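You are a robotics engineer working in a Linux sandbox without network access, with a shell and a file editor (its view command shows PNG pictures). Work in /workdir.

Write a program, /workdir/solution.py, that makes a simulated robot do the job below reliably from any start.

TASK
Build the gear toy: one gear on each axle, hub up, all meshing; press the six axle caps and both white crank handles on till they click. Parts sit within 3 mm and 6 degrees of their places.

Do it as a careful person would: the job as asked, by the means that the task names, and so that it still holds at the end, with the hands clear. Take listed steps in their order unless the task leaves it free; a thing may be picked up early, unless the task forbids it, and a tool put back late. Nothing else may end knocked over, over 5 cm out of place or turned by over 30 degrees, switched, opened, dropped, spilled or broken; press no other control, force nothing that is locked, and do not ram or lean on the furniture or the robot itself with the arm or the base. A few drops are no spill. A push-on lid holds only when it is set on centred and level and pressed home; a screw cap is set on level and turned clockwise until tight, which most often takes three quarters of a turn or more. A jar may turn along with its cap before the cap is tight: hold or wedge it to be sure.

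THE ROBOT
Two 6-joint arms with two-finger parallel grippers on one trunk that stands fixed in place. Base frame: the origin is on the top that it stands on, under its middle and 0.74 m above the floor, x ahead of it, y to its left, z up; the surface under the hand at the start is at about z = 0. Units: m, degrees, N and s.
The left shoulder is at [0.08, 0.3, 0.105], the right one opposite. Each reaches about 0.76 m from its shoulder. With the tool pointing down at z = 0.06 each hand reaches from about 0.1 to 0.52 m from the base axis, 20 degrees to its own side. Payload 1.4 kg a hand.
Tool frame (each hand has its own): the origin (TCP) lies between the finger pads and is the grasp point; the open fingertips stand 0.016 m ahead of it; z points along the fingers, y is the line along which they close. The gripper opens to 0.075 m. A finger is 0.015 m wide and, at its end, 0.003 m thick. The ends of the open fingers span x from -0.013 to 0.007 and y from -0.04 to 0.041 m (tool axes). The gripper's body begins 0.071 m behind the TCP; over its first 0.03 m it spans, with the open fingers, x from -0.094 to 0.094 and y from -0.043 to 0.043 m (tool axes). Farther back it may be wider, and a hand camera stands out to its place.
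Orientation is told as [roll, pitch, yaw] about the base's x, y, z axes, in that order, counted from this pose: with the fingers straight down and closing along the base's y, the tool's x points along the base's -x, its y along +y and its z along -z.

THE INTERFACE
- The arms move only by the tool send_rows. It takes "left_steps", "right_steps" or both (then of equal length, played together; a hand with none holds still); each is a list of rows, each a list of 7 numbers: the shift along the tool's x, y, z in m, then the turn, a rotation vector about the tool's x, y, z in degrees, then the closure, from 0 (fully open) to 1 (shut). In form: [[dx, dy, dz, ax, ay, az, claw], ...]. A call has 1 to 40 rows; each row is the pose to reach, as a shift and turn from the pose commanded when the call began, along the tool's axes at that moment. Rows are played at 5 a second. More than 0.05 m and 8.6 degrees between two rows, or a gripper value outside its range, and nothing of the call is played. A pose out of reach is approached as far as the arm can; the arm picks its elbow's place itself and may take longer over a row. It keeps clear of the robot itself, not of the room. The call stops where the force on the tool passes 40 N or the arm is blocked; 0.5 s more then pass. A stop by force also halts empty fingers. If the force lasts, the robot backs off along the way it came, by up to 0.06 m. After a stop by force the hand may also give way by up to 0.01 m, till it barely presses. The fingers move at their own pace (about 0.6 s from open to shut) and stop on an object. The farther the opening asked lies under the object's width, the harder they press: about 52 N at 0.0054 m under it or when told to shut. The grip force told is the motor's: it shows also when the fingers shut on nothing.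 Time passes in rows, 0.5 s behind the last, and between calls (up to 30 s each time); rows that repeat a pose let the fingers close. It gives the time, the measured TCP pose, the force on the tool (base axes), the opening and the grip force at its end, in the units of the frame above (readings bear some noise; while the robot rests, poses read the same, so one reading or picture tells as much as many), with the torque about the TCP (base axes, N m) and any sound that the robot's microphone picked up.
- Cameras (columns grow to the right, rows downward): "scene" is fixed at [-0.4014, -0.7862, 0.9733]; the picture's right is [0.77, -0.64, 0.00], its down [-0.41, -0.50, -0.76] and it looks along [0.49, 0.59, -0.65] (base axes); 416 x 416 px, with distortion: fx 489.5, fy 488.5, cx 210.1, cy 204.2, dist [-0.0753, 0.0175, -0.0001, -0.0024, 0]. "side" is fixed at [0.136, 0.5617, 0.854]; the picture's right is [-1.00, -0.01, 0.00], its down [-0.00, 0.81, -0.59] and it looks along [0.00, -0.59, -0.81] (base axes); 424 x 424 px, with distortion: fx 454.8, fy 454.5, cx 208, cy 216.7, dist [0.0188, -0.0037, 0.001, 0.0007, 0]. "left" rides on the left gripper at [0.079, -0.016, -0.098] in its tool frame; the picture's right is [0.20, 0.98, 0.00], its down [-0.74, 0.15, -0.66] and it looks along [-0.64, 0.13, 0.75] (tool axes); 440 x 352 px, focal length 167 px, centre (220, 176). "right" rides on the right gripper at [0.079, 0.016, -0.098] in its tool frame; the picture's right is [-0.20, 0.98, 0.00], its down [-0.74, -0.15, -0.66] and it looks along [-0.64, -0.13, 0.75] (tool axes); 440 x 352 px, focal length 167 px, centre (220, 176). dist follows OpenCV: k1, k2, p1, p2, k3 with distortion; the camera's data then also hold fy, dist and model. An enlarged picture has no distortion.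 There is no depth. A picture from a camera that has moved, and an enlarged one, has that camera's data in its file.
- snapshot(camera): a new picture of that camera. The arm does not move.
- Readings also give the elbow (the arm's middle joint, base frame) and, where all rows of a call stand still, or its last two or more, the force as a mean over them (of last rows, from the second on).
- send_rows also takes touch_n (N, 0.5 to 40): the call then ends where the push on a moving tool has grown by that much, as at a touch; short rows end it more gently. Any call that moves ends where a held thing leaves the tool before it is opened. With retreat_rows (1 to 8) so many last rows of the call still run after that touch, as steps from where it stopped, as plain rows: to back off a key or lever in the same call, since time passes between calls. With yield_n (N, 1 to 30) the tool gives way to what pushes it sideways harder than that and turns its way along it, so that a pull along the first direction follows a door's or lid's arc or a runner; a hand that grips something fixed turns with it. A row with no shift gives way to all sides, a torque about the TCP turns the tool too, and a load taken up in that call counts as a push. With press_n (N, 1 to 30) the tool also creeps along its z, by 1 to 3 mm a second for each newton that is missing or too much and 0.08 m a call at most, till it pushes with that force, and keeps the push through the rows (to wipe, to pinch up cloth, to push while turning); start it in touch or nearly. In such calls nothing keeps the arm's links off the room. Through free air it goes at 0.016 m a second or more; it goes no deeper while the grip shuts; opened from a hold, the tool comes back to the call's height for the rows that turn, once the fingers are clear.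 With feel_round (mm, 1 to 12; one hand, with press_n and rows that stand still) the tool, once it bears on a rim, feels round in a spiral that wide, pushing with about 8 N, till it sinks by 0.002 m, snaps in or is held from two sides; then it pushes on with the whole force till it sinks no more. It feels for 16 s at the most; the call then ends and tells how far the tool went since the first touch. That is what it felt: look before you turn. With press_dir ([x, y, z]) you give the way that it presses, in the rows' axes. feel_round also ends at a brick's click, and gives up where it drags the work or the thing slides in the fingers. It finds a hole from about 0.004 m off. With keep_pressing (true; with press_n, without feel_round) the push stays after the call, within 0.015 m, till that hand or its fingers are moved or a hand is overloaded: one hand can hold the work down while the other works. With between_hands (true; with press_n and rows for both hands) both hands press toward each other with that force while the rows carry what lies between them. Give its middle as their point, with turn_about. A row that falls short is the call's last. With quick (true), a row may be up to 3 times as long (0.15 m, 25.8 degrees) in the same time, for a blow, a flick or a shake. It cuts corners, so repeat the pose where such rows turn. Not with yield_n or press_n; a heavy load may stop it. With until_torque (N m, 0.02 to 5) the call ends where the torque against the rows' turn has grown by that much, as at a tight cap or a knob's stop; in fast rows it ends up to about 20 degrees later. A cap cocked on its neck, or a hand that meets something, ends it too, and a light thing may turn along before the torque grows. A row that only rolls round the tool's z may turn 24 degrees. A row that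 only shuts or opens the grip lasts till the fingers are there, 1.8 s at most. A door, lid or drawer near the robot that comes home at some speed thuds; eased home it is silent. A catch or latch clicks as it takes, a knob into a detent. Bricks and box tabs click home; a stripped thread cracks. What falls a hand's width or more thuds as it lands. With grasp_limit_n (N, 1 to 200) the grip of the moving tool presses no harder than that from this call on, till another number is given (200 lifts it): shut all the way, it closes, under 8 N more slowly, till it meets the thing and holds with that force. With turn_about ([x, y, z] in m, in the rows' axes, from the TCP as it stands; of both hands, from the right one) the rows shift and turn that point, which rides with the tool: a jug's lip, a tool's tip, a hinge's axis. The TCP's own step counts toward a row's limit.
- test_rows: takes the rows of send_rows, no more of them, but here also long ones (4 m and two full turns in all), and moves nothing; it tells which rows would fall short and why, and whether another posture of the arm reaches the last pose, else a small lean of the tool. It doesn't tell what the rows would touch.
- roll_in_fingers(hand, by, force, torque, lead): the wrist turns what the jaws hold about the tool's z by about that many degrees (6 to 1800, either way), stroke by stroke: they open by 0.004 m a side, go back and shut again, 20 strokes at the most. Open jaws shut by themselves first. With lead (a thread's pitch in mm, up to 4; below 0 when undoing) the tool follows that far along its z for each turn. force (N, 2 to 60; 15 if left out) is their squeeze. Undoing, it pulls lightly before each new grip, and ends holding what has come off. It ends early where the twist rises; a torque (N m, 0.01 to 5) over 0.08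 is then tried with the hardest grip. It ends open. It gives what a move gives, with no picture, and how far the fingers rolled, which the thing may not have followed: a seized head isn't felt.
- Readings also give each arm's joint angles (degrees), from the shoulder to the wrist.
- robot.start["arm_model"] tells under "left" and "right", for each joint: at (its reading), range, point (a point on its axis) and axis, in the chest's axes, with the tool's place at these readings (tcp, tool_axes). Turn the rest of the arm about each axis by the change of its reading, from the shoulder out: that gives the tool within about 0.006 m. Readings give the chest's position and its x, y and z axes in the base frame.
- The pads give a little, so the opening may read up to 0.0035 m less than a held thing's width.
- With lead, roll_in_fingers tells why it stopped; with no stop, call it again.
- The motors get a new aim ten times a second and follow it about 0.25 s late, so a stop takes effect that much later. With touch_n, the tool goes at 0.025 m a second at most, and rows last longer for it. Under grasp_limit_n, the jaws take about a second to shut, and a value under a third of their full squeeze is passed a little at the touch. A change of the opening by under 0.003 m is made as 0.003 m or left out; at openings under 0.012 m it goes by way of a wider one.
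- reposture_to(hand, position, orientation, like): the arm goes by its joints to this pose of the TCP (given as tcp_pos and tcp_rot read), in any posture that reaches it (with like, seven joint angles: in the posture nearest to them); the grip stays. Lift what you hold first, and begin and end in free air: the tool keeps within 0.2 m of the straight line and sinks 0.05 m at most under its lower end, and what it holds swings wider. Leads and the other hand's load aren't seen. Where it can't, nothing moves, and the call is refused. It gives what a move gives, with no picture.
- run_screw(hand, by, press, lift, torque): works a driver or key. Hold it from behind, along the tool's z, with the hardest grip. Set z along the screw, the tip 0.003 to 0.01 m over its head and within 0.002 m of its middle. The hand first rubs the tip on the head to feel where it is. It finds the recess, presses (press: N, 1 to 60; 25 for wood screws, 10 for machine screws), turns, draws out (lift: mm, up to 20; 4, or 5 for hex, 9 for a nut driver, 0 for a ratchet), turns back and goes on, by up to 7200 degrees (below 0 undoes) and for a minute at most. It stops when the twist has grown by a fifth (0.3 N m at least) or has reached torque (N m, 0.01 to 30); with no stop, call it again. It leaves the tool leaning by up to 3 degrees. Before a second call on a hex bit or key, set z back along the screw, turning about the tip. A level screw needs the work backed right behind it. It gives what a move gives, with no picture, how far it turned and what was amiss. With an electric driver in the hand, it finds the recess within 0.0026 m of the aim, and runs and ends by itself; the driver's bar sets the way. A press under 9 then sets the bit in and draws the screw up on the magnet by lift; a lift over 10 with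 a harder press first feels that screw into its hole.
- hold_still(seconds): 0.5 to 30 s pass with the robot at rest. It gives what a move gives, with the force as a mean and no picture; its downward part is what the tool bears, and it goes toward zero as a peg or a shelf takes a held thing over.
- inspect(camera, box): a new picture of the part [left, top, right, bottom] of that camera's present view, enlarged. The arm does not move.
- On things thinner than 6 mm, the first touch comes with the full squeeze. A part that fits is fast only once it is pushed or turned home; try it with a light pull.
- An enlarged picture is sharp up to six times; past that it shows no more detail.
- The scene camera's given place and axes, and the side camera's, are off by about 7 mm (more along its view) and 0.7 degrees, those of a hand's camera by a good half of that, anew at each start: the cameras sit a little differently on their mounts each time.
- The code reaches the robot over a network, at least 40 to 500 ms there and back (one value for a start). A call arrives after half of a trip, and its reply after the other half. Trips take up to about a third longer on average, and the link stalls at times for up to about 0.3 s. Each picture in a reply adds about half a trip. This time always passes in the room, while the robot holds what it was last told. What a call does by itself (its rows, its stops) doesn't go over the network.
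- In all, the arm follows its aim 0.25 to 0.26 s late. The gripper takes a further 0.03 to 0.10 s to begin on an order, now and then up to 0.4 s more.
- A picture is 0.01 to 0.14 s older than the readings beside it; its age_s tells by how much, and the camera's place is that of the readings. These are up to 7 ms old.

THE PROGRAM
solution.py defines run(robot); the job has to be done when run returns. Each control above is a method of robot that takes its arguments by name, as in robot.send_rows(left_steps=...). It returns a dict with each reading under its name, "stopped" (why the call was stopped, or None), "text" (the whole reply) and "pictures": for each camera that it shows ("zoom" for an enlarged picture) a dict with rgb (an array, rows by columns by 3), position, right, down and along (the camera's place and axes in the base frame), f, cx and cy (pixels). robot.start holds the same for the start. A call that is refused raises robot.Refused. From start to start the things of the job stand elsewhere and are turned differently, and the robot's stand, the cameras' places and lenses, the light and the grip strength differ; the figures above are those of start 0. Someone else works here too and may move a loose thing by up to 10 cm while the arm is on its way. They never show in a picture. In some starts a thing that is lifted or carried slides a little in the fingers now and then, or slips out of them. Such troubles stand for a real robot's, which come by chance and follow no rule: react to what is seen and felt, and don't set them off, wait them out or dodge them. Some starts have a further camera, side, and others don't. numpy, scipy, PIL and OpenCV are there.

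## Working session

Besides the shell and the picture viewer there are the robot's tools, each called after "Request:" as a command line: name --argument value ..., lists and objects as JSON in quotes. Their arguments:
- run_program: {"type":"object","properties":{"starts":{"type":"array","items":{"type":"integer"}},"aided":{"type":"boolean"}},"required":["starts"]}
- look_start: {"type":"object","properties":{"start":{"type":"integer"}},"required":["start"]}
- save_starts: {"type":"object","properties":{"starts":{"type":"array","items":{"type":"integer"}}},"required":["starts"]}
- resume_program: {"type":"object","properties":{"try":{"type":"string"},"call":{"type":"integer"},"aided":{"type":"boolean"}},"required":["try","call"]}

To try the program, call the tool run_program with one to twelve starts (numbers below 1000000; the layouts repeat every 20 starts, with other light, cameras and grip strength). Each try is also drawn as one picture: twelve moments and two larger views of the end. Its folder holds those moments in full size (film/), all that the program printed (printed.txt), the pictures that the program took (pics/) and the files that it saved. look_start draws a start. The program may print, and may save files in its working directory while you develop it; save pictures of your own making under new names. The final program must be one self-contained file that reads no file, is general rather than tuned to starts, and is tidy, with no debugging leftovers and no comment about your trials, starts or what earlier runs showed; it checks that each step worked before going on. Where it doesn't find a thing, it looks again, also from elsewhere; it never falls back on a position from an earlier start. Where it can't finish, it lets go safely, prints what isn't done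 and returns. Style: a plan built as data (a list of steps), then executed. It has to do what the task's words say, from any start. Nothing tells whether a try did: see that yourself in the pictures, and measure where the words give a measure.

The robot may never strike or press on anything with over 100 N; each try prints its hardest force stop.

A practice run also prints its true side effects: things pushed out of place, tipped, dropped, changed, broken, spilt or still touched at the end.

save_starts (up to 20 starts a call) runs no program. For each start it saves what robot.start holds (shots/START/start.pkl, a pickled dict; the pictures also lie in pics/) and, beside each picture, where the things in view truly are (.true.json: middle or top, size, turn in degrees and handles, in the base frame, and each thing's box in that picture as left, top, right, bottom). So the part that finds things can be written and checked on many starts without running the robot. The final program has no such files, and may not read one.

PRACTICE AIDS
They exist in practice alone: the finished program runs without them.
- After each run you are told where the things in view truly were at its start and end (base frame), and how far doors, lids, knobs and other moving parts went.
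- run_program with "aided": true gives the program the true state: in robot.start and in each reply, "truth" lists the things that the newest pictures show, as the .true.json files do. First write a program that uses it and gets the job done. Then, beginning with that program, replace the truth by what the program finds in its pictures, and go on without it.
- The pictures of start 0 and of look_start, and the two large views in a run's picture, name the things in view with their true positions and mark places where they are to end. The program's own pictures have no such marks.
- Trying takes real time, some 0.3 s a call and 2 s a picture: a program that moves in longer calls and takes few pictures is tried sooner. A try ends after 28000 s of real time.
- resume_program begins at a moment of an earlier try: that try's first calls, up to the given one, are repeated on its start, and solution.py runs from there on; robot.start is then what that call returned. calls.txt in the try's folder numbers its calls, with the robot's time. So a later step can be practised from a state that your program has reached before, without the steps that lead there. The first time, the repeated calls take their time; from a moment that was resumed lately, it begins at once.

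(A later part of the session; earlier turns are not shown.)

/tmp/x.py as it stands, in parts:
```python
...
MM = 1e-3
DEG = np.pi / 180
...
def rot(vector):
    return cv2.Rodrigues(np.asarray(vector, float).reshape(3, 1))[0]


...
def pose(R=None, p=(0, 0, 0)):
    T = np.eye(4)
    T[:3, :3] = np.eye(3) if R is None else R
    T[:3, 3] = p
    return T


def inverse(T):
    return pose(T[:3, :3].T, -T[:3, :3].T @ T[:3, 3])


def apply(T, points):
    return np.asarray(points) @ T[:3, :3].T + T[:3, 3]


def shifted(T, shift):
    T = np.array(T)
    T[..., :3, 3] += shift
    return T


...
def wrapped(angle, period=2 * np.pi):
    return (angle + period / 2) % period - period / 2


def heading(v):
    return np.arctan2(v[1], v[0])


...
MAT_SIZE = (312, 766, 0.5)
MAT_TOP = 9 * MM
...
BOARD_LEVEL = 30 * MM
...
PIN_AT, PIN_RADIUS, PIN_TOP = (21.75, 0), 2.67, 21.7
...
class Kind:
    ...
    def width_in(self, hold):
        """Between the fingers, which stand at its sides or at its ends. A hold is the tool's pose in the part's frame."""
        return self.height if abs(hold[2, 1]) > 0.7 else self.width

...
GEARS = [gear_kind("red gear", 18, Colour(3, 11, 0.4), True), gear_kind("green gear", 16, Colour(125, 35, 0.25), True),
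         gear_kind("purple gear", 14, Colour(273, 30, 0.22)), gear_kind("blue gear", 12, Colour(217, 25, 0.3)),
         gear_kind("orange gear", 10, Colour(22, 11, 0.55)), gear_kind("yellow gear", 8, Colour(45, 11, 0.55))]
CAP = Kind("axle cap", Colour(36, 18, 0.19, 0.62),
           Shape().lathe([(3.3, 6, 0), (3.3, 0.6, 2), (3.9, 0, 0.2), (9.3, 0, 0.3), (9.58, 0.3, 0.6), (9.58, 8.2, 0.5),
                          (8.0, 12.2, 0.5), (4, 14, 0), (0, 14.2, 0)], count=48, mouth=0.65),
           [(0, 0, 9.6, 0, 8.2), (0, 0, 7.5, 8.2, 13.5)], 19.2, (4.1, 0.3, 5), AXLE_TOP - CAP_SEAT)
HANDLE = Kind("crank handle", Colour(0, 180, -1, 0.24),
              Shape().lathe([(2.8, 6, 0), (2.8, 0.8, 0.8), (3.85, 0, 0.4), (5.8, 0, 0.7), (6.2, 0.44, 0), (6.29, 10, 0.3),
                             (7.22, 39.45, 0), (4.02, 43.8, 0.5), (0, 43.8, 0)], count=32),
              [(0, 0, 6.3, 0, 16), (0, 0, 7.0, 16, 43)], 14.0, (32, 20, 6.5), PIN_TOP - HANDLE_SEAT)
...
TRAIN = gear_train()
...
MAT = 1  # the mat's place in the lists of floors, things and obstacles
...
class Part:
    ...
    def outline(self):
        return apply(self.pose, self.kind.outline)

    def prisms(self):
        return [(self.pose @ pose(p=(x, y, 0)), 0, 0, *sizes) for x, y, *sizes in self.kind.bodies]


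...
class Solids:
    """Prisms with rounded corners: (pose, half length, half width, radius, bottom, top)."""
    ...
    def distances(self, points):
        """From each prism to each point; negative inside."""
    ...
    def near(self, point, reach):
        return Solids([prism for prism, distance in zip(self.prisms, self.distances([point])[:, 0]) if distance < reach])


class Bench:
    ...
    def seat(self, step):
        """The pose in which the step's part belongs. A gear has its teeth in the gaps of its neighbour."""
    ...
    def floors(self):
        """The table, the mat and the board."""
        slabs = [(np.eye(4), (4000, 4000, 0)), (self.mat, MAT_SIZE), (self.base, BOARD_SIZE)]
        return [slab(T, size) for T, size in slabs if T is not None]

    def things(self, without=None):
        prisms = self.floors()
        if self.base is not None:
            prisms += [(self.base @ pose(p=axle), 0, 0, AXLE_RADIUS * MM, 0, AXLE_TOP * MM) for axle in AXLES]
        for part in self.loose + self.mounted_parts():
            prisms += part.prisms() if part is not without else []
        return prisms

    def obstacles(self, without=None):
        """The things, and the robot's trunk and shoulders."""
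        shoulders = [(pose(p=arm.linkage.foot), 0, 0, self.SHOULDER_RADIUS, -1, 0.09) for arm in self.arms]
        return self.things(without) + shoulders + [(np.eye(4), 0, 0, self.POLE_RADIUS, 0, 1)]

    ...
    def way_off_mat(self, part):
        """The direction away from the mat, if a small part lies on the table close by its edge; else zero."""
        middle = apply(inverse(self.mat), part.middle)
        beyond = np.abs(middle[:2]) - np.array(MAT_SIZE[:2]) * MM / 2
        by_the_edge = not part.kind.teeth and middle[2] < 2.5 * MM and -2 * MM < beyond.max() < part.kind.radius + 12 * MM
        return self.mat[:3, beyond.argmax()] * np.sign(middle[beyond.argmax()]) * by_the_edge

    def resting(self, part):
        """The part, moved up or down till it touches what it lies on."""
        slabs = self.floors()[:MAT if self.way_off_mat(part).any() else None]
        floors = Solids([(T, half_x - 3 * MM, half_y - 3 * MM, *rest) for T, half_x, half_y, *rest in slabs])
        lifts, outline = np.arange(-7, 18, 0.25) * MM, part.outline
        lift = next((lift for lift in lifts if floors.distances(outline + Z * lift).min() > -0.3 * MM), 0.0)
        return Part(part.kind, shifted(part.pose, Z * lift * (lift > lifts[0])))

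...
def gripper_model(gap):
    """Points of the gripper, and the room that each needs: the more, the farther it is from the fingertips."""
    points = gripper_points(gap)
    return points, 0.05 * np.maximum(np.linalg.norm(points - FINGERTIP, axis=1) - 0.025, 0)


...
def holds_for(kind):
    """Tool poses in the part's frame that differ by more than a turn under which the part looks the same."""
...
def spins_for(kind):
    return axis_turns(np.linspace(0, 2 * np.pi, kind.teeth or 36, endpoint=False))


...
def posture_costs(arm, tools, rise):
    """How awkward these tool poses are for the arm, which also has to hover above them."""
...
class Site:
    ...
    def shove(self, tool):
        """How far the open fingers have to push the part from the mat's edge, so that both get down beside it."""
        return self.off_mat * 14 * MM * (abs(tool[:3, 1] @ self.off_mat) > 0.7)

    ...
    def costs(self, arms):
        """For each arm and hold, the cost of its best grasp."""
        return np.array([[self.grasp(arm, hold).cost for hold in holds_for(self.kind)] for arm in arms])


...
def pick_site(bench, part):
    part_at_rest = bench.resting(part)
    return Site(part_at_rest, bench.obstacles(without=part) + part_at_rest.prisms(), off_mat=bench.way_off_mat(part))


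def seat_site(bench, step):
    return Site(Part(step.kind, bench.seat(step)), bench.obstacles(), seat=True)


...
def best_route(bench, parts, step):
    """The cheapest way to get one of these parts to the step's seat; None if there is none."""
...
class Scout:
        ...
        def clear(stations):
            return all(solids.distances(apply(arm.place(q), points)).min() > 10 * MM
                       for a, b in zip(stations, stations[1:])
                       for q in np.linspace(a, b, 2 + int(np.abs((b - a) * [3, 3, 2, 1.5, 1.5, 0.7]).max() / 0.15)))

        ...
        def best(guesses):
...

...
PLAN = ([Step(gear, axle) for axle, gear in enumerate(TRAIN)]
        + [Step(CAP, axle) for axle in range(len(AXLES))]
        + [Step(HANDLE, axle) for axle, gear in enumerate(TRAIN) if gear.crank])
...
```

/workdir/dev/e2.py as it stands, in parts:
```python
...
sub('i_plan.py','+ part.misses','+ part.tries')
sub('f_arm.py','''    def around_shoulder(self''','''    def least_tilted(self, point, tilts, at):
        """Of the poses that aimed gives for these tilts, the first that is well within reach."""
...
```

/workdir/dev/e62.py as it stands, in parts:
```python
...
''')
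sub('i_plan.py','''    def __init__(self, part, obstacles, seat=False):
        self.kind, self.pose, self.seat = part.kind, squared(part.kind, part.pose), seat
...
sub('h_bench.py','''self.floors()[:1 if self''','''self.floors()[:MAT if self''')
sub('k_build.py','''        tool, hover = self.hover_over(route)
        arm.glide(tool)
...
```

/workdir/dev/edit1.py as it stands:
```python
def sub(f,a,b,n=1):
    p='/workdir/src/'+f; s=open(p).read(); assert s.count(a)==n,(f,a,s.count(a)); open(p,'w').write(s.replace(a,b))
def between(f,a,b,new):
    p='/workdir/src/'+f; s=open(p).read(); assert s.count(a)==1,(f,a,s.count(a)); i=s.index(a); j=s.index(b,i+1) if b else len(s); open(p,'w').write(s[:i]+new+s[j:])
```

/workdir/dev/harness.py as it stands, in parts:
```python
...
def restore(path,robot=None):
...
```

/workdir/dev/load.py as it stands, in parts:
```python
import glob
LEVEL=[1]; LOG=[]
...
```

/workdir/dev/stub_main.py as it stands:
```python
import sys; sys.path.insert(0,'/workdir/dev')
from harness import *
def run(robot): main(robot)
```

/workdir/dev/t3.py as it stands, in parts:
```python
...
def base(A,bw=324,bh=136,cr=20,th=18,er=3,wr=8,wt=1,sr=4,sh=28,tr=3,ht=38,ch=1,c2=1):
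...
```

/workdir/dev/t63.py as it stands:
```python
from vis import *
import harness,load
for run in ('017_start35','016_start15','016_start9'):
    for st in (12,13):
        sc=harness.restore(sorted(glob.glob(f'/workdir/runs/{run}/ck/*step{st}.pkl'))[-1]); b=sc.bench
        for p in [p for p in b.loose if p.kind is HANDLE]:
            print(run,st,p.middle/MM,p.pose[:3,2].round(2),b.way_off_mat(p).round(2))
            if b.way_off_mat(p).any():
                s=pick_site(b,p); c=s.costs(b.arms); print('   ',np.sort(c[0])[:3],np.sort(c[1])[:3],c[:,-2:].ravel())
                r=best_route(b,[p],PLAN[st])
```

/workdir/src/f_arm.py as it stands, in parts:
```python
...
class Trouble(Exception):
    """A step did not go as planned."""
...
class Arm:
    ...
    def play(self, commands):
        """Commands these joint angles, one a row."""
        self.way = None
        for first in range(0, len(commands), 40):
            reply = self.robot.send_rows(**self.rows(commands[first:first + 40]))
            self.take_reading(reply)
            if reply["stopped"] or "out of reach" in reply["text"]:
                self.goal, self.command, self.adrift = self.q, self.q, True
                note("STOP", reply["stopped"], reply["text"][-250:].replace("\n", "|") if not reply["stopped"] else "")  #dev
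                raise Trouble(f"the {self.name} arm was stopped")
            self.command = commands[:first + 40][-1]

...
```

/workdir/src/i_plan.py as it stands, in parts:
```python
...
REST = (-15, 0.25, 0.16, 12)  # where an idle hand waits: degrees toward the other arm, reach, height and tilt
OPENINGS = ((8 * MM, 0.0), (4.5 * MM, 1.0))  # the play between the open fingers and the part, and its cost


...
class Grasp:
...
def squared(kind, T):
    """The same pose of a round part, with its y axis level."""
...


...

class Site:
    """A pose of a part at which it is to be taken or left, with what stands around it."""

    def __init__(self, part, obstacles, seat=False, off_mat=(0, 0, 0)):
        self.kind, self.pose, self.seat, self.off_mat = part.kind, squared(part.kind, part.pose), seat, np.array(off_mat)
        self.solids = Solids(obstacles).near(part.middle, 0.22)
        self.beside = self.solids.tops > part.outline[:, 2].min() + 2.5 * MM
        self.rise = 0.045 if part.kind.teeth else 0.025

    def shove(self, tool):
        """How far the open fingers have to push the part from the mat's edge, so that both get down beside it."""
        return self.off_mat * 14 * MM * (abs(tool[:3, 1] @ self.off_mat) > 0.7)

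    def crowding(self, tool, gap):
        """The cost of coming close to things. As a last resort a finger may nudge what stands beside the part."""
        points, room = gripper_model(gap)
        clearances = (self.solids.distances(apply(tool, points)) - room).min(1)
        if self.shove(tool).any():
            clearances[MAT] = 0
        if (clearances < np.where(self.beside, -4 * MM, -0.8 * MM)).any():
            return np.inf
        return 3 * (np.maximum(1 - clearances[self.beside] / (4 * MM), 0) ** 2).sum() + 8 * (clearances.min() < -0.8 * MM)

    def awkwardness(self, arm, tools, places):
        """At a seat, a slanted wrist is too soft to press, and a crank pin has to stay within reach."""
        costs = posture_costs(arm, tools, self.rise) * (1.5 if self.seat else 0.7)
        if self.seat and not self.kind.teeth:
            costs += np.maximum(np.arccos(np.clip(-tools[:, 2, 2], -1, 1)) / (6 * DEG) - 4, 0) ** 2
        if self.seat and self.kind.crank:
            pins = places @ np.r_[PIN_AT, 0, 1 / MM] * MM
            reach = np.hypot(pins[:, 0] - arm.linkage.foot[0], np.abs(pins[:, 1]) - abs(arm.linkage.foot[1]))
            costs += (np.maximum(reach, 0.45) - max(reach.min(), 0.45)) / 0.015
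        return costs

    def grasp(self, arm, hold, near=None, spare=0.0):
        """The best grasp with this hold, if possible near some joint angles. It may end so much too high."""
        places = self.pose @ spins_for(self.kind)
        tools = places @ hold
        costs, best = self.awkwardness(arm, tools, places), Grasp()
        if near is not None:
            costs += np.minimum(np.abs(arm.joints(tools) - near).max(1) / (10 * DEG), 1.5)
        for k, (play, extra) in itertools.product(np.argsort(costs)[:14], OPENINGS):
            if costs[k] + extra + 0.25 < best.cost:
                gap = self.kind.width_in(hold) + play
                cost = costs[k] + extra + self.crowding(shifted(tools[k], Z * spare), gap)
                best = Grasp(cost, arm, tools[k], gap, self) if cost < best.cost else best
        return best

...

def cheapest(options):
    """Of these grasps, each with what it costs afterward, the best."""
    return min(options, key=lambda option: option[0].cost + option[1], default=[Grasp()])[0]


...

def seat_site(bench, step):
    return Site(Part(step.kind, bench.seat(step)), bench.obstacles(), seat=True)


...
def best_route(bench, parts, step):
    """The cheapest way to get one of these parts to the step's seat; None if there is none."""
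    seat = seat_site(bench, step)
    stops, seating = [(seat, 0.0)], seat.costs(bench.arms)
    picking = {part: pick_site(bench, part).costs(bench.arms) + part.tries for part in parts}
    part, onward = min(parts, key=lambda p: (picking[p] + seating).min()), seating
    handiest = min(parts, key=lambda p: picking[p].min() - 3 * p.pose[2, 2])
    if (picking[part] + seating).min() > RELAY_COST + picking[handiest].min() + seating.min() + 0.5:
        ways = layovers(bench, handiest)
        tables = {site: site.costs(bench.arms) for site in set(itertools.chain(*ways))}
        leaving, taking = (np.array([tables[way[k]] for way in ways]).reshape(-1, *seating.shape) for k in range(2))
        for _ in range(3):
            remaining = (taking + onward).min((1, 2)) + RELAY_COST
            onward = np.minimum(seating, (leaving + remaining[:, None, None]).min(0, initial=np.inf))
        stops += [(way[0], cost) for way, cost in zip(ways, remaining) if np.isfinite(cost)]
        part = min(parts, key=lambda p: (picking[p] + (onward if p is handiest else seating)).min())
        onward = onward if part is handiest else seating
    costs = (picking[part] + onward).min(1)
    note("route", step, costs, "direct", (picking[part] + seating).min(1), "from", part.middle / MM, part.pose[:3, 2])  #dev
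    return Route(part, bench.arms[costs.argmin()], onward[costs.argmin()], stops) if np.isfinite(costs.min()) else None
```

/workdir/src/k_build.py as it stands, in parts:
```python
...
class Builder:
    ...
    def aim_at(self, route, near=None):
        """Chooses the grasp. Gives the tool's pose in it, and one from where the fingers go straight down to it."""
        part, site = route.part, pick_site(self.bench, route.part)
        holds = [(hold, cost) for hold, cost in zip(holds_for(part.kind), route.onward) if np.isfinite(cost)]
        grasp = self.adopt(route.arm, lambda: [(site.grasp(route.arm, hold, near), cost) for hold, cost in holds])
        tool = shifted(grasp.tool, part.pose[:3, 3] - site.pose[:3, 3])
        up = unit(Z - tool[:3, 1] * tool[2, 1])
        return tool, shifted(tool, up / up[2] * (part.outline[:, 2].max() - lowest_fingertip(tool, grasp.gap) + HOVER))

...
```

View /workdir/view/a.png

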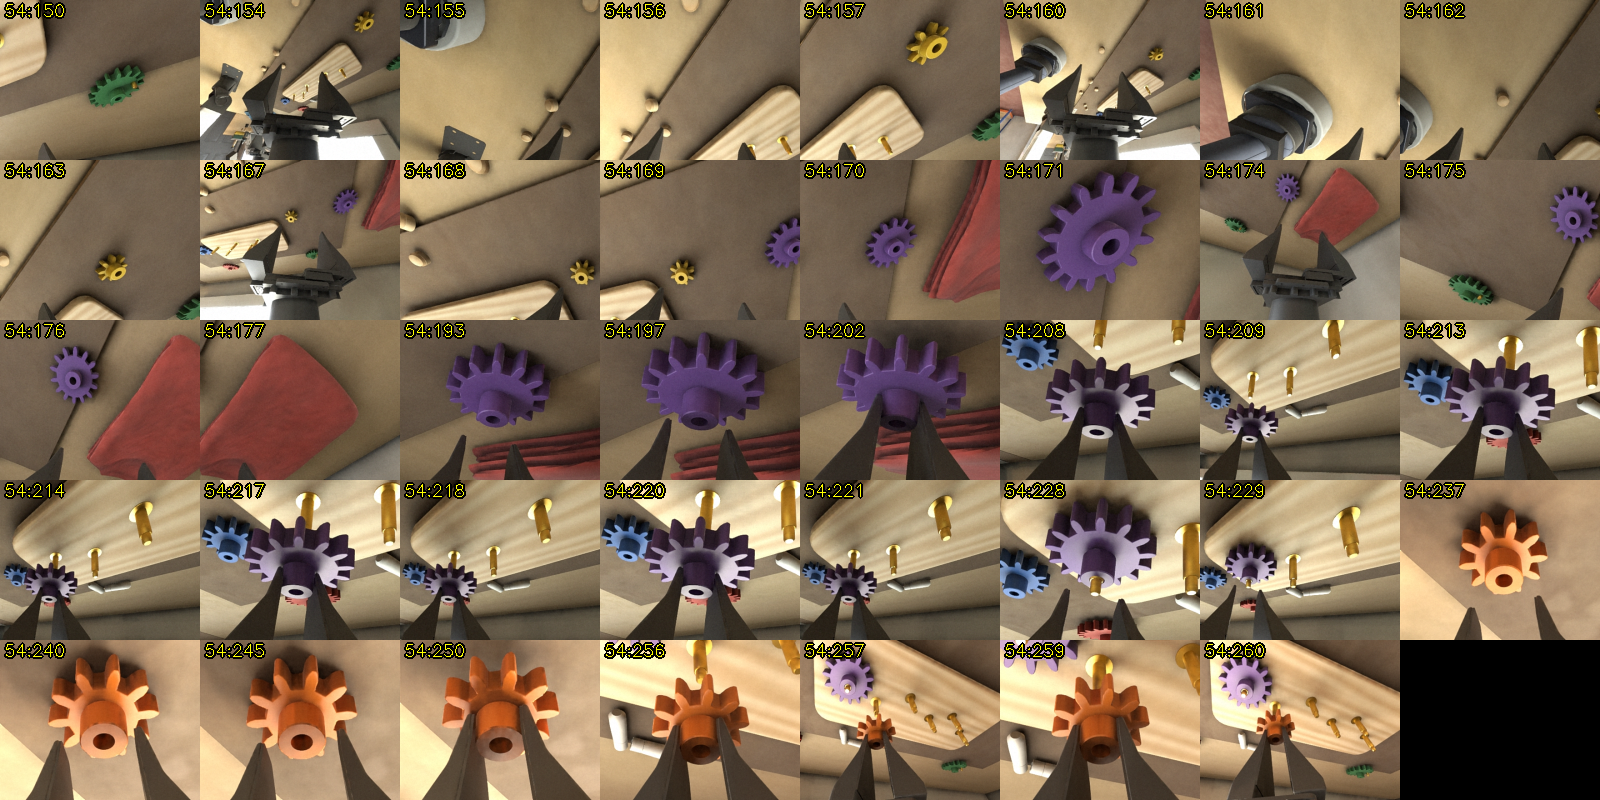

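```bash
cd /workdir/dev; sed -n 168,186p ../runs/018_start54/calls.txt | tr '\n' ';'; echo; python - <<'E'
from edit1 import *
sub('f_arm.py','''raise Trouble(f"the {self.name} arm was stopped")''','''raise Trouble(f"the {self.name} arm was stopped: {reply['stopped'] or 'out of reach'}")''')
E
grep -h "STOP" ../runs/01[3-7]_start*/notes.txt | cut -c1-260 | head -20; cat t50.py | head -40; ls ../runs/01[67]_start*/ck/*step0.pkl | wc -l
```

```text
168 149.6 s reposture_to;169 152.4 s send_rows;170 152.6 s inspect;171 152.9 s test_rows;172 154.9 s send_rows;173 155.0 s inspect;174 155.3 s test_rows;175 157.9 s send_rows;176 160.1 s send_rows;177 162.1 s send_rows;178 162.2 s inspect;179 162.6 s test_rows;180 162.7 s test_rows;181 162.9 s test_rows;182 170.7 s send_rows;183 170.8 s inspect;184 171.1 s inspect;185 173.4 s send_rows;186 175.4 s send_rows;
 385   296 STOP stopped in row 4 (right hand): the arm was blocked; the commanded pose is now the measured one bout the tool's z of: [80.0, -150.0]
 503   466 STOP None eet the robot's body; short by 0.007 m and 1.0 degrees)
 594   571 STOP stopped in row 5 (left hand): the arm was blocked; the commanded pose is now the measured one about the tool's z of: [140.0, -90.0]
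 418   349 STOP stopped in row 5 (left hand): the arm was blocked; the commanded pose is now the measured one  about the tool's z of: [110.0, -130.0]
 512   406 STOP stopped in row 5 (left hand): the arm was blocked; the commanded pose is now the measured one bout the tool's z of: [120.0, -110.0]
1140  1185 STOP stopped in row 6 (right hand): the force on the tool passed its limit at 41 N (the readings are from after the stop); the commanded pose is now the measured one  0.0001, 0.0], [-0.0001, 1.0, 0.0], [0.0, 0.0, 1.0]]
1531  1528 STOP stopped in row 12 (left hand): the held thing left the tool; the commanded pose is now the measured one  -150.0]
 779   946 STOP None es: [-15.0, -3.6, 0.0, 99.8, 73.1, 90.7, 2.2]
 780   947 STOP None es: [-15.0, -3.6, 0.0, 99.8, 73.1, 90.7, 2.2]
 257   280 STOP stopped in row 7 (left hand): the held thing left the tool; the commanded pose is now the measured one n about the tool's z of: [110.0, -140.0]
 735  1055 STOP None : [-16.5, -4.1, 0.0, 99.9, 72.4, 88.5, 2.4]
 771  1119 STOP stopped in row 3 (left hand): the arm was blocked; the commanded pose is now the measured one  the tool's z of: [140.0, -100.0]
1430  2049 STOP stopped in row 4 (left hand): the arm was blocked; the commanded pose is now the measured one  the tool's z of: [100.0, -130.0]
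1453  2088 STOP stopped in row 4 (left hand): the arm was blocked (hand on something outside); the commanded pose is now the measured one 30.0]
 814   851 STOP stopped in row 37 (right hand): the held thing left the tool; the commanded pose is now the measured one he tool's z of: [120.0, -120.0]
 619   658 STOP None  2 (row 2: the arm would meet the robot's body; short by 0.004 m and 1.0 degrees)
 953  1308 STOP None row 12: joint 4 at its end (1 is at the shoulder); short by 0.004 m and 0.0 degrees)
 955  1310 STOP None (row 2: joint 4 at its end (1 is at the shoulder); short by 0.005 m and 0.0 degrees)
 957  1312 STOP None (row 2: joint 4 at its end (1 is at the shoulder); short by 0.004 m and 0.0 degrees)
  13    24 STOP stopped in row 4 (left hand): the arm was blocked (hand on something outside); the commanded pose is now the measured one 120.0]
from vis import *
import harness,load
load.LEVEL[0]=1
for s in (9,15,12,16,5):
  for nm,st in (('step0',0),('step6',6),('step12',12)):
    g=sorted(glob.glob(f'/workdir/runs/014_start{s}/ck/*{nm}.pkl'))
    if not g: continue
    sc=harness.restore(g[-1]); b=sc.bench
    for a in b.arms: a.shunned=[]
    for p in b.loose: p.tries=0
    t0=time.process_time(); step=PLAN[st]
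    parts=[p for p in b.loose if p.kind is step.kind]
    if not parts: continue
    r=best_route(b,parts,step)
    print('  ',s,nm,r and r.arm.name,'cpu %.1f'%(time.process_time()-t0), [np.round(pick_site(b,p).costs(b.arms).min(),1) for p in parts])
24
```

```bash
cd /workdir/dev; cat > t65.py <<'E'
from vis import *
import harness
seen={}
for f in sorted(glob.glob('/workdir/runs/01[67]_start*/ck/*step0.pkl')):
    s=int(f.split('start')[1].split('/')[0])%20
    if s in seen: continue
    seen[s]=f
for s in sorted(seen):
    b=harness.restore(seen[s]).bench; inv=inverse(b.mat)
    m=b.mat[:3,3]/MM; rel=lambda p:'(%d,%d)'%tuple(((p-b.mat[:3,3])/MM)[:2])
    print(s,'mat %d %d %d'%(m[0],m[1],wrapped(heading(b.mat[:3,0]),np.pi)/DEG),'base',rel(b.base[:3,3]),int(heading(b.base[:3,0])/DEG),'G',''.join(rel(p.middle) for k in TRAIN for p in b.loose if p.kind is k),'H',''.join(rel(p.middle) for p in b.loose if p.kind is HANDLE),'C',''.join(rel(p.middle) for p in b.loose if p.kind is CAP))
pickle.dump(seen,open('layout_cks.pkl','wb'))
E
python t65.py
```

```text
0 mat 318 -44 0 base (19,0) -90 G (-17,312)(-67,-323)(79,328)(-54,-211)(-43,213)(104,-288) H (221,-152)(97,-214) C (-227,49)(-189,55)(-168,90)(-208,-67)(-277,-104)(-108,267)
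1 mat 328 54 0 base (23,0) -90 G (-44,308)(18,-402)(77,358)(-42,-219)(0,208)(123,-296) H (147,5)(227,-60) C (-135,-128)(-88,-86)(-123,-85)(-192,-44)(-116,204)
2 mat 308 -42 0 base (21,0) -90 G (-32,364)(-89,-321)(83,324)(-44,-221)(-17,202)(170,-261) H (227,73)(116,138) C (-132,-72)(-115,-11)(-78,-36)(-162,-162)(-127,134)(-97,270)
3 mat 379 -80 0 base (23,-5) -89 G (-25,342)(-11,-350)(112,272)(-40,-227)(0,217)(142,-276) H (122,48)(156,71) C (-84,5)(-130,13)(-164,187)(-150,-112)(-150,-49)(-8,-374)
4 mat 366 7 0 base (72,-97) -179 G (60,376)(-104,-294)(65,266)(-42,-218)(-47,164)(49,-315) H (12,-192)(200,50) C (-72,0)(-123,-72)(-136,-3)(-199,-55)(-146,124)(-139,239)
5 mat 321 -41 0 base (20,1) -90 G (37,347)(-80,-356)(167,266)(84,-219)(164,22)(97,-347) H (144,-82)(173,182) C (-82,-93)(-126,37)(-210,129)(-122,-153)(-137,234)
6 mat 372 5 0 base (24,0) -90 G (-33,317)(-87,-305)(62,333)(147,-176)(160,135)(100,-292) H (199,-73)(142,34) C (-209,-8)(-164,25)(-150,-162)(-212,-126)(-148,108)(-147,234)
7 mat 313 14 0 base (22,-1) -89 G (79,235)(-33,-327)(75,358)(151,-203)(-43,208)(81,-300) H (178,43)(208,193) C (-136,2)(-98,42)(-195,54)(-167,-136)(-230,-61)(-126,258)
8 mat 363 -34 0 base (24,-3) -89 G (-24,287)(-65,-317)(133,310)(-8,-216)(166,158)(141,-318) H (148,-67)(52,188) C (-95,203)(-131,-35)(-150,-90)(-204,-12)(-134,-192)(-152,223)
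9 mat 313 -41 0 base (36,31) 92 G (10,312)(-27,-318)(135,268)(-42,-218)(169,183)(145,-293) H (152,-189)(166,-50) C (-121,-70)(-182,-7)(-266,-63)(-222,-12)(-120,182)(-131,258)
10 mat 316 -37 0 base (19,1) -90 G (-5,236)(-50,-297)(135,307)(-48,-219)(131,140)(73,-235) H (169,-68)(139,212) C (-130,-34)(-90,-36)(-168,127)(-192,-76)(-110,-177)(-90,293)
11 mat 370 74 1 base (24,0) -89 G (27,321)(-36,-344)(162,231)(-35,-222)(-43,211)(64,-293) H (202,-198)(126,57) C (-69,-36)(-100,-156)(-139,-94)(-145,31)(-133,111)(-88,262)
12 mat 310 -39 0 base (23,0) -89 G (8,357)(-41,-418)(71,242)(-12,-206)(-28,201)(172,-263) H (146,-169)(172,-34) C (-193,35)(-145,136)(-139,-186)(-185,-38)(-89,181)
13 mat 377 -96 0 base (21,0) -90 G (45,354)(-21,-388)(155,283)(142,-135)(-41,211)(150,-280) H (107,-21)(37,-203) C (-95,10)(-150,-21)(-248,-48)(-134,-170)(-175,214)(-115,255)
14 mat 315 -38 0 base (22,-1) -89 G (-47,366)(-71,-338)(168,249)(18,-221)(-43,210)(171,-232) H (135,-110)(149,-75) C (-163,3)(-167,-86)(-113,-163)(-120,-18)(-90,-199)(-187,136)
15 mat 363 74 0 base (22,0) -90 G (-44,347)(-59,-364)(148,307)(-42,-221)(-41,212)(60,-329) H (166,-106)(29,204) C (-85,-41)(-110,-83)(-183,-87)(-174,-119)(-184,151)(-126,201)
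16 mat 362 64 0 base (22,-1) -89 G (44,341)(-40,-304)(120,231)(-41,-221)(-15,212)(47,-386) H (158,153)(210,15) C (-131,-149)(-185,-88)(-136,-15)(-192,32)(-152,117)(-106,241)
17 mat 388 -75 0 base (22,-3) -90 G (-21,340)(-47,-432)(93,330)(5,-216)(-43,208)(109,-291) H (127,-216)(109,-9) C (-128,-17)(-82,-94)(-237,110)(-222,45)(-214,-114)(-226,-52)
18 mat 366 8 0 base (143,68) 168 G (-47,333)(-31,-361)(142,312)(109,-140)(-42,211)(152,-285) H (134,-60)(167,-102) C (-151,-130)(-82,-113)(-104,12)(-224,-20)(-134,62)(-140,219)
19 mat 318 57 0 base (21,0) -90 G (31,349)(-74,-376)(128,242)(-43,-221)(-42,211)(63,-334) H (145,-208)(146,124) C (-165,-73)(-215,-54)(-208,70)(-100,-176)(-127,38)(-130,265)
```

```bash
cd /workdir/dev; cat > synth.py <<'E'
from vis import *
import harness,load
load.LEVEL[0]=0
seen=pickle.load(open('layout_cks.pkl','rb'))
B={s:harness.restore(f).bench for s,f in seen.items()}
EMP={k:[(p.middle-b.mat[:3,3])[:2] for b in B.values() for p in b.loose if p.kind is k] for k in GEARS+[CAP,HANDLE]}
def settle(b,kind,R,xy):
    """drop on the floors; tilt when straddling the mat edge"""
    fl=Solids(b.floors()[:2]); best=None
    m=apply(inverse(b.mat),np.r_[xy,0]); beyond=np.abs(m[:2])-np.array(MAT_SIZE[:2])*MM/2; k=beyond.argmax(); out=b.mat[:3,k]*np.sign(m[k])
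    for t in ([0] if abs(beyond[k])>kind.size/2 or beyond[k]<0 else np.arange(0,40,2)):
        Rt=rot(np.cross(Z,out)*t*DEG)@R
        ring=np.vstack([kind.outline,kind.outline*[.66,.66,1],kind.outline*[.33,.33,1]]+[kind.outline*[1,1,s] for s in (.3,.6,.8)])
        pts=(ring-Z*kind.height/2)@Rt.T+np.r_[xy,0]
        on=fl.distances(pts*[1,1,0]+Z*0.004)[1]<0
        z=(on*MAT_TOP-pts[:,2]).max()
        if best is None or z<best[0]-1e-5: best=(z,Rt)
    z,Rt=best
    return Part(kind,pose(Rt,np.r_[xy,z]-Rt[:,2]*kind.height/2))
def make(seed):
    r=np.random.default_rng(seed); b=harness.restore(seen[r.integers(20)]).bench
    for a in b.arms: a.shunned=[]
    b.loose=[]; b.mat=pose(None,(r.uniform(.305,.39),r.uniform(-.1,.075),MAT_TOP))
    odd=r.random()<0.25
    off=np.array([r.uniform(.0,.14),r.uniform(-.1,.1)]) if odd else np.array([.022,0])
    b.base=pose(rot(Z*(r.uniform(-np.pi,np.pi) if odd else -np.pi/2)),np.r_[b.mat[:2,3]+off,BOARD_LEVEL])
    for kind in GEARS+[HANDLE]*2+[CAP]*6:
        while True:
            xy=b.mat[:2,3]+EMP[kind][r.integers(len(EMP[kind]))]+r.normal(0,.025,2)
            tilt=0 if kind.teeth else 88.5 if kind is HANDLE else r.choice([0,180,113],p=[.85,.12,.03])
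            p=settle(b,kind,rot(Z*r.uniform(0,6.3))@rot(Y*tilt*DEG),xy)
            obs=Solids([(T,a,c,rr,-1,1) for T,a,c,rr,*_ in b.obstacles()[2:]])
            if obs.distances(p.outline).min()>8*MM and xy[0]>0.035 and np.hypot(*xy)>0.09 and np.hypot(xy[0]-.06,abs(xy[1])-.3)>0.13 and xy[0]<0.59: break
        b.loose.append(p)
    return b,r,odd
def play(seed):
    b,r,odd=make(seed); out=[]
    for i,step in enumerate(PLAN):
        parts=[p for p in b.loose if p.kind is step.kind]; load.LOG.clear()
        route=best_route(b,parts,step)
        part=route.part if route else parts[0]
        cost=(pick_site(b,part).costs([route.arm])[0]+route.onward).min() if route else np.inf
        if cost>16: out.append('step %d %s cost %.0f pick %.0f seat %.0f at %s axis %s'%(i,step.kind.name,cost,pick_site(b,part).costs(b.arms).min(),seat_site(b,step).costs(b.arms).min(),(part.middle/MM).round(),part.pose[:3,2].round(2)))
        T=b.seat(step)
        if step.kind.crank:
            a=min(b.arms,key=lambda a:np.linalg.norm(a.linkage.foot-T[:3,3])); S=T@spins_for(step.kind); T=S[np.linalg.norm((S@np.r_[PIN_AT,0,1/MM]*MM)[:,:3]-a.linkage.foot,axis=1).argmin()] if odd else S[r.integers(len(S))]
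        b.mounted[step]=inverse(b.base)@T; b.loose.remove(part)
    print(seed,'base',(b.base[:2,3]/MM).round(),int(heading(b.base[:3,0])/DEG),'odd' if odd else '',*['\n     '+o for o in out],flush=True)
if __name__=='__main__':
    for seed in range(int(sys.argv[1]),int(sys.argv[2])): play(seed)
E
export OMP_NUM_THREADS=1 OPENBLAS_NUM_THREADS=1; (timeout 540 python synth.py 0 100 > s0.txt 2>&1 &) ; timeout 540 python synth.py 100 200 > s1.txt 2>&1; sleep 2; grep -c base s0.txt s1.txt; cat s0.txt s1.txt | grep -B1 step | grep -v '^--' | cut -c1-170 | head -70
```

```text
s0.txt:19
s1.txt:19
10 base [394. -28.] 68 odd 
     step 13 crank handle cost inf pick inf seat 0 at [505. -32.   7.] axis [ 0.3  -0.95  0.03]
15 base [ 454. -110.] 78 odd 
     step 13 crank handle cost inf pick inf seat 0 at [571. -84.   7.] axis [ 0.4  -0.92  0.03]
```

```bash
cd /workdir/dev; cat > t66.py <<'E'
from synth import *
for seed in (10,15):
    b,r,odd=make(seed)
    hs=[p for p in b.loose if p.kind is HANDLE]
    print(seed,'mat',b.mat[:3,3],[ (p.middle/MM).round() for p in hs],[pick_site(b,p).costs(b.arms).min() for p in hs])
    b.loose=hs
    for i,step in enumerate(PLAN[:13]):
        b.mounted[step]=inverse(b.base)@b.seat(step)
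        if i in (5,11,12): print('  after',i,[pick_site(b,p).costs(b.arms).min() for p in hs])
    p=max(hs,key=lambda p:pick_site(b,p).costs(b.arms).min()); s=pick_site(b,p); print('  off mat',b.way_off_mat(p))
    res=[]
    for arm in b.arms:
        for hi,hold in enumerate(holds_for(HANDLE)):
            tools=s.pose@spins_for(HANDLE)@hold; pc=posture_costs(arm,tools,s.rise)
            for k in np.nonzero(np.isfinite(pc))[0]:
                pts,room=gripper_model(HANDLE.width_in(hold)+.0045); cl=(s.solids.distances(apply(tools[k],pts))-room).min(1)
                if s.shove(tools[k]).any(): cl[1]=0
                res.append((-cl.min(),arm.name,hi,tools[k][:3,2].round(2),tools[k][:3,1].round(2),round(pc[k],1),cl.argmin(),len(cl)))
    res.sort(key=lambda x:x[0]); print(len(res)); [print('   ',round(x[0]/MM,1),*x[1:]) for x in res[:6]]
E
python t66.py
```

```text
10 mat [0.3227 0.045  0.009 ] [array([505., -32.,   7.]), array([529.,  51.,   7.])] [np.float64(15.311853692530773), np.float64(1.562394905693251)]
  after 5 [np.float64(17.3400661966771), np.float64(1.562394905693251)]
  after 11 [np.float64(inf), np.float64(1.562394905693251)]
  after 12 [np.float64(inf), np.float64(1.562394905693251)]
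  off mat [0. 0. 0.]
335
    1.4 right 47 [ 0.13  0.15 -0.98] [0.94 0.3  0.17] 0.8 0 41
    1.4 right 45 [ 0.09  0.27 -0.96] [0.94 0.3  0.17] 1.1 0 41
    1.4 right 43 [ 0.05  0.39 -0.92] [0.94 0.3  0.17] 1.5 0 41
    1.4 right 41 [ 0.    0.5  -0.87] [0.94 0.3  0.17] 2.1 0 41
    1.5 right 40 [-0.04  0.6  -0.8 ] [0.94 0.3  0.17] 2.9 0 41
    1.5 right 49 [ 0.17  0.03 -0.98] [0.94 0.3  0.17] 0.8 0 41
15 mat [ 0.3743 -0.0397  0.009 ] [array([565., 199.,   7.]), array([571., -84.,   7.])] [np.float64(0.2437499127243598), np.float64(inf)]
  after 5 [np.float64(0.2437499127243598), np.float64(inf)]
  after 11 [np.float64(0.2437499127243598), np.float64(inf)]
  after 12 [np.float64(0.2437499127243598), np.float64(inf)]
  off mat [0. 0. 0.]
253
    3.1 right 47 [ 0.27  0.23 -0.93] [0.86 0.39 0.34] 0.8 0 39
    3.1 right 45 [ 0.21  0.35 -0.91] [0.86 0.39 0.34] 1.2 0 39
    3.2 right 43 [ 0.14  0.46 -0.88] [0.86 0.39 0.34] 2.1 0 39
    3.2 right 49 [ 0.32  0.12 -0.94] [0.86 0.39 0.34] 0.6 0 39
    3.4 right 18 [ 0.27  0.23 -0.93] [-0.86 -0.39 -0.34] 0.6 0 39
    3.4 right 22 [ 0.14  0.46 -0.88] [-0.86 -0.39 -0.34] 1.2 0 39
```

```bash
cd /workdir/dev; python - <<'E'
from edit1 import *
sub('i_plan.py','''OPENINGS = ((8 * MM, 0.0), (4.5 * MM, 1.0))  # the play between the open fingers and the part, and its cost
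''','')
between('i_plan.py','class Site:','    def awkwardness(','''class Site:
    """A pose of a part at which it is to be taken or left, with what stands around it."""

    # The play between the open fingers and the part, how far the fingers stay short of the hold, and what that costs.
    APPROACHES = [(8 * MM, 0, 0.0), (4.5 * MM, 0, 1.0)]

    def __init__(self, part, obstacles, seat=False):
        self.kind, self.pose, self.seat = part.kind, squared(part.kind, part.pose), seat
        self.solids = Solids(obstacles).near(part.middle, 0.22)
        self.beside = self.solids.tops > part.outline[:, 2].min() + 2.5 * MM
        self.rise = 0.045 if part.kind.teeth else 0.025

    def clearances(self, tool, gap):
        points, room = gripper_model(gap)
        return (self.solids.distances(apply(tool, points)) - room).min(1)

    def crowding(self, tool, gap):
        """The cost of coming close to things. As a last resort a finger may nudge what stands beside the part."""
        clearances = self.clearances(tool, gap)
        if (clearances < np.where(self.beside, -4 * MM, -0.8 * MM)).any():
            return np.inf
        return 3 * (np.maximum(1 - clearances[self.beside] / (4 * MM), 0) ** 2).sum() + 8 * (clearances.min() < -0.8 * MM)

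''')
sub('i_plan.py','''        for k, (play, extra) in itertools.product(np.argsort(costs)[:14], OPENINGS):
            if costs[k] + extra + 0.25 < best.cost:
                gap = self.kind.width_in(hold) + play
                cost = costs[k] + extra + self.crowding(shifted(tools[k], Z * spare), gap)
                best = Grasp(cost, arm, tools[k], gap, self) if cost < best.cost else best
''','''        for k, (play, short, extra) in itertools.product(np.argsort(costs)[:14], self.APPROACHES):
            if costs[k] + extra + 0.25 < best.cost:
                tool, gap = shifted(tools[k], -tools[k][:3, 2] * short), self.kind.width_in(hold) + play
                cost = costs[k] + extra + self.crowding(shifted(tool, Z * spare), gap)
                best = Grasp(cost, arm, tool, gap, self) if cost < best.cost else best
''')
between('i_plan.py','def cheapest(options):','def seat_site(','''class PickSite(Site):
    """Where a loose part lies."""

    APPROACHES = Site.APPROACHES + [(4.5 * MM, 3.5 * MM, 6.0)]

    def __init__(self, bench, part):
        at_rest, self.off_mat = bench.resting(part), bench.way_off_mat(part)
        super().__init__(at_rest, bench.obstacles(without=part) + at_rest.prisms())

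    def shove(self, tool):
        """How far the open fingers have to push the part from the mat's edge, so that both get down beside it."""
        return self.off_mat * 14 * MM * (abs(tool[:3, 1] @ self.off_mat) > 0.7)

    def clearances(self, tool, gap):
        clearances = super().clearances(tool, gap)
        if self.shove(tool).any():
            clearances[MAT] = 0
        return clearances


def cheapest(options):
    """Of these grasps, each with what it costs afterward, the best."""
    return min(options, key=lambda option: option[0].cost + option[1], default=[Grasp()])[0]


''')
sub('i_plan.py','pick_site(bench, part).costs','PickSite(bench, part).costs')
sub('k_build.py','pick_site(self.bench','PickSite(self.bench')
E
sed -i 's/pick_site/PickSite/g' synth.py t66.py t63.py; sed -i 's/odd=r.random()<0.25/odd=r.random()<0.25 or seed>=1000/' synth.py; export OMP_NUM_THREADS=1 OPENBLAS_NUM_THREADS=1; python t66.py | grep -E "after|mat \["
cat > synth2.py <<'E'
from synth import *
# pick feasibility only, with the toy built as far as it will be when the part's turn comes
for seed in range(int(sys.argv[1]),int(sys.argv[2])):
    b,r,odd=make(seed); out=[]
    for i,step in enumerate(PLAN):
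        parts=[p for p in b.loose if p.kind is step.kind]
        if i in (0,1,2,3,4,5,6,13):
            for p in parts:
                c=PickSite(b,p).costs(b.arms).min()
                if c>9: out.append('step %d %s pick %.0f at %s axis %s mat %s'%(i,step.kind.name,c,(p.middle/MM).round(),p.pose[:3,2].round(2),(apply(inverse(b.mat),p.middle)[:2]/MM).round()))
        T=b.seat(step)
        if step.kind.crank: S=T@spins_for(step.kind); T=S[r.integers(len(S))]
        b.mounted[step]=inverse(b.base)@T
        if step.kind is not HANDLE: b.loose.remove(parts[0])
    print(seed,'base',(b.base[:2,3]/MM).round(),int(heading(b.base[:3,0])/DEG),'odd' if odd else '',*['\n     '+o for o in out],flush=True)
E
(timeout 500 python synth2.py 0 400 > s0.txt 2>&1 &) ; timeout 500 python synth2.py 1000 1400 > s1.txt 2>&1; sleep 2; grep -c base s0.txt s1.txt; cat s0.txt s1.txt | grep -B1 step | grep -v '^--' | cut -c1-170 | head -70
```

```text
10 mat [0.3227 0.045  0.009 ] [array([505., -32.,   7.]), array([529.,  51.,   7.])] [np.float64(6.938279093116179), np.float64(1.562394905693251)]
  after 5 [np.float64(6.938279093116179), np.float64(1.562394905693251)]
  after 11 [np.float64(6.938279093116179), np.float64(1.562394905693251)]
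  after 12 [np.float64(7.01941699130651), np.float64(1.562394905693251)]
  off mat [0. 0. 0.]
15 mat [ 0.3743 -0.0397  0.009 ] [array([565., 199.,   7.]), array([571., -84.,   7.])] [np.float64(0.2437499127243598), np.float64(6.9773107783789055)]
  after 5 [np.float64(0.2437499127243598), np.float64(6.9773107783789055)]
  after 11 [np.float64(0.2437499127243598), np.float64(6.984414962484482)]
  after 12 [np.float64(0.2437499127243598), np.float64(6.984414962484482)]
  off mat [0. 0. 0.]
s0.txt:382
s1.txt:400
139 base [ 487. -158.] 97 odd 
     step 13 crank handle pick inf at [579. -78.   7.] axis [0.57 0.82 0.03] mat [225.  -3.]
270 base [398. -15.] -90  
     step 13 crank handle pick 21 at [535.  -1.  15.] axis [ 0.11 -0.99 -0.05] mat [158.  15.]
296 base [407. -76.] 97 odd 
     step 13 crank handle pick 35 at [582.   5.   7.] axis [1.   0.03 0.03] mat [234.  57.]
346 base [ 400. -108.] 49 odd 
     step 13 crank handle pick inf at [551. -88.   7.] axis [-0.97 -0.22  0.03] mat [193.  -2.]
1000 base [430. -79.] -78 odd 
     step 13 crank handle pick inf at [538. -86.   7.] axis [0.93 0.36 0.03] mat [182. -68.]
1033 base [457. 138.] 37 odd 
     step 13 crank handle pick 29 at [578.  78.   7.] axis [ 1.   -0.08  0.03] mat [199.  17.]
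1068 base [ 405. -141.] 103 odd 
     step 13 crank handle pick 28 at [ 533. -139.   12.] axis [ 0.05  1.   -0.  ] mat [162. -68.]
1096 base [468. -95.] -57 odd 
     step 13 crank handle pick 26 at [578. -75.   7.] axis [0.02 1.   0.03] mat [197. -18.]
1099 base [432. -57.] 144 odd 
     step 13 crank handle pick 28 at [569. -39.   7.] axis [ 0.98 -0.21  0.03] mat [217. -38.]
1121 base [428. 132.] -90 odd 
     step 13 crank handle pick 14 at [544.  60.   7.] axis [-0.83  0.55  0.03] mat [181. -10.]
1153 base [420. 131.] -121 odd 
     step 13 crank handle pick 14 at [584. 151.   7.] axis [-0.75  0.66  0.03] mat [214.  99.]
1154 base [442. -97.] 109 odd 
     step 13 crank handle pick inf at [556. -49.   7.] axis [-0.94 -0.35  0.03] mat [249.  -5.]
1175 base [460. -36.] -45 odd 
     step 13 crank handle pick 15 at [574.   5.   7.] axis [-1.    0.07  0.03] mat [243.  22.]
1217 base [433. -61.] 56 odd 
     step 13 crank handle pick 11 at [567. -13.   7.] axis [-0.51 -0.86  0.03] mat [212.  52.]
1226 base [363. -78.] -48 odd 
     step 13 crank handle pick 12 at [ 541. -115.    7.] axis [0.98 0.19 0.03] mat [182. -34.]
1237 base [417. -48.] -74 odd 
     step 13 crank handle pick 10 at [535.  14.   7.] axis [0.23 0.97 0.  ] mat [174.  73.]
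1249 base [339.  73.] 23 odd 
     step 6 axle cap pick 11 at [87. 32.  7.] axis [0. 0. 1.] mat [-244.   35.]
1268 base [390. -61.] 10 odd 
     step 13 crank handle pick 28 at [575. -61.   7.] axis [0.06 1.   0.03] mat [215. -86.]
1327 base [420.  53.] 94 odd 
     step 4 yellow gear pick inf at [525.   5.  20.] axis [0.44 0.   0.9 ] mat [161.   6.] 
     step 13 crank handle pick inf at [577.  48.   7.] axis [1.   0.02 0.03] mat [214.  49.]
```

```bash
cd /workdir; cp dev/stub_main.py solution.py
```

```text
(no output)
```

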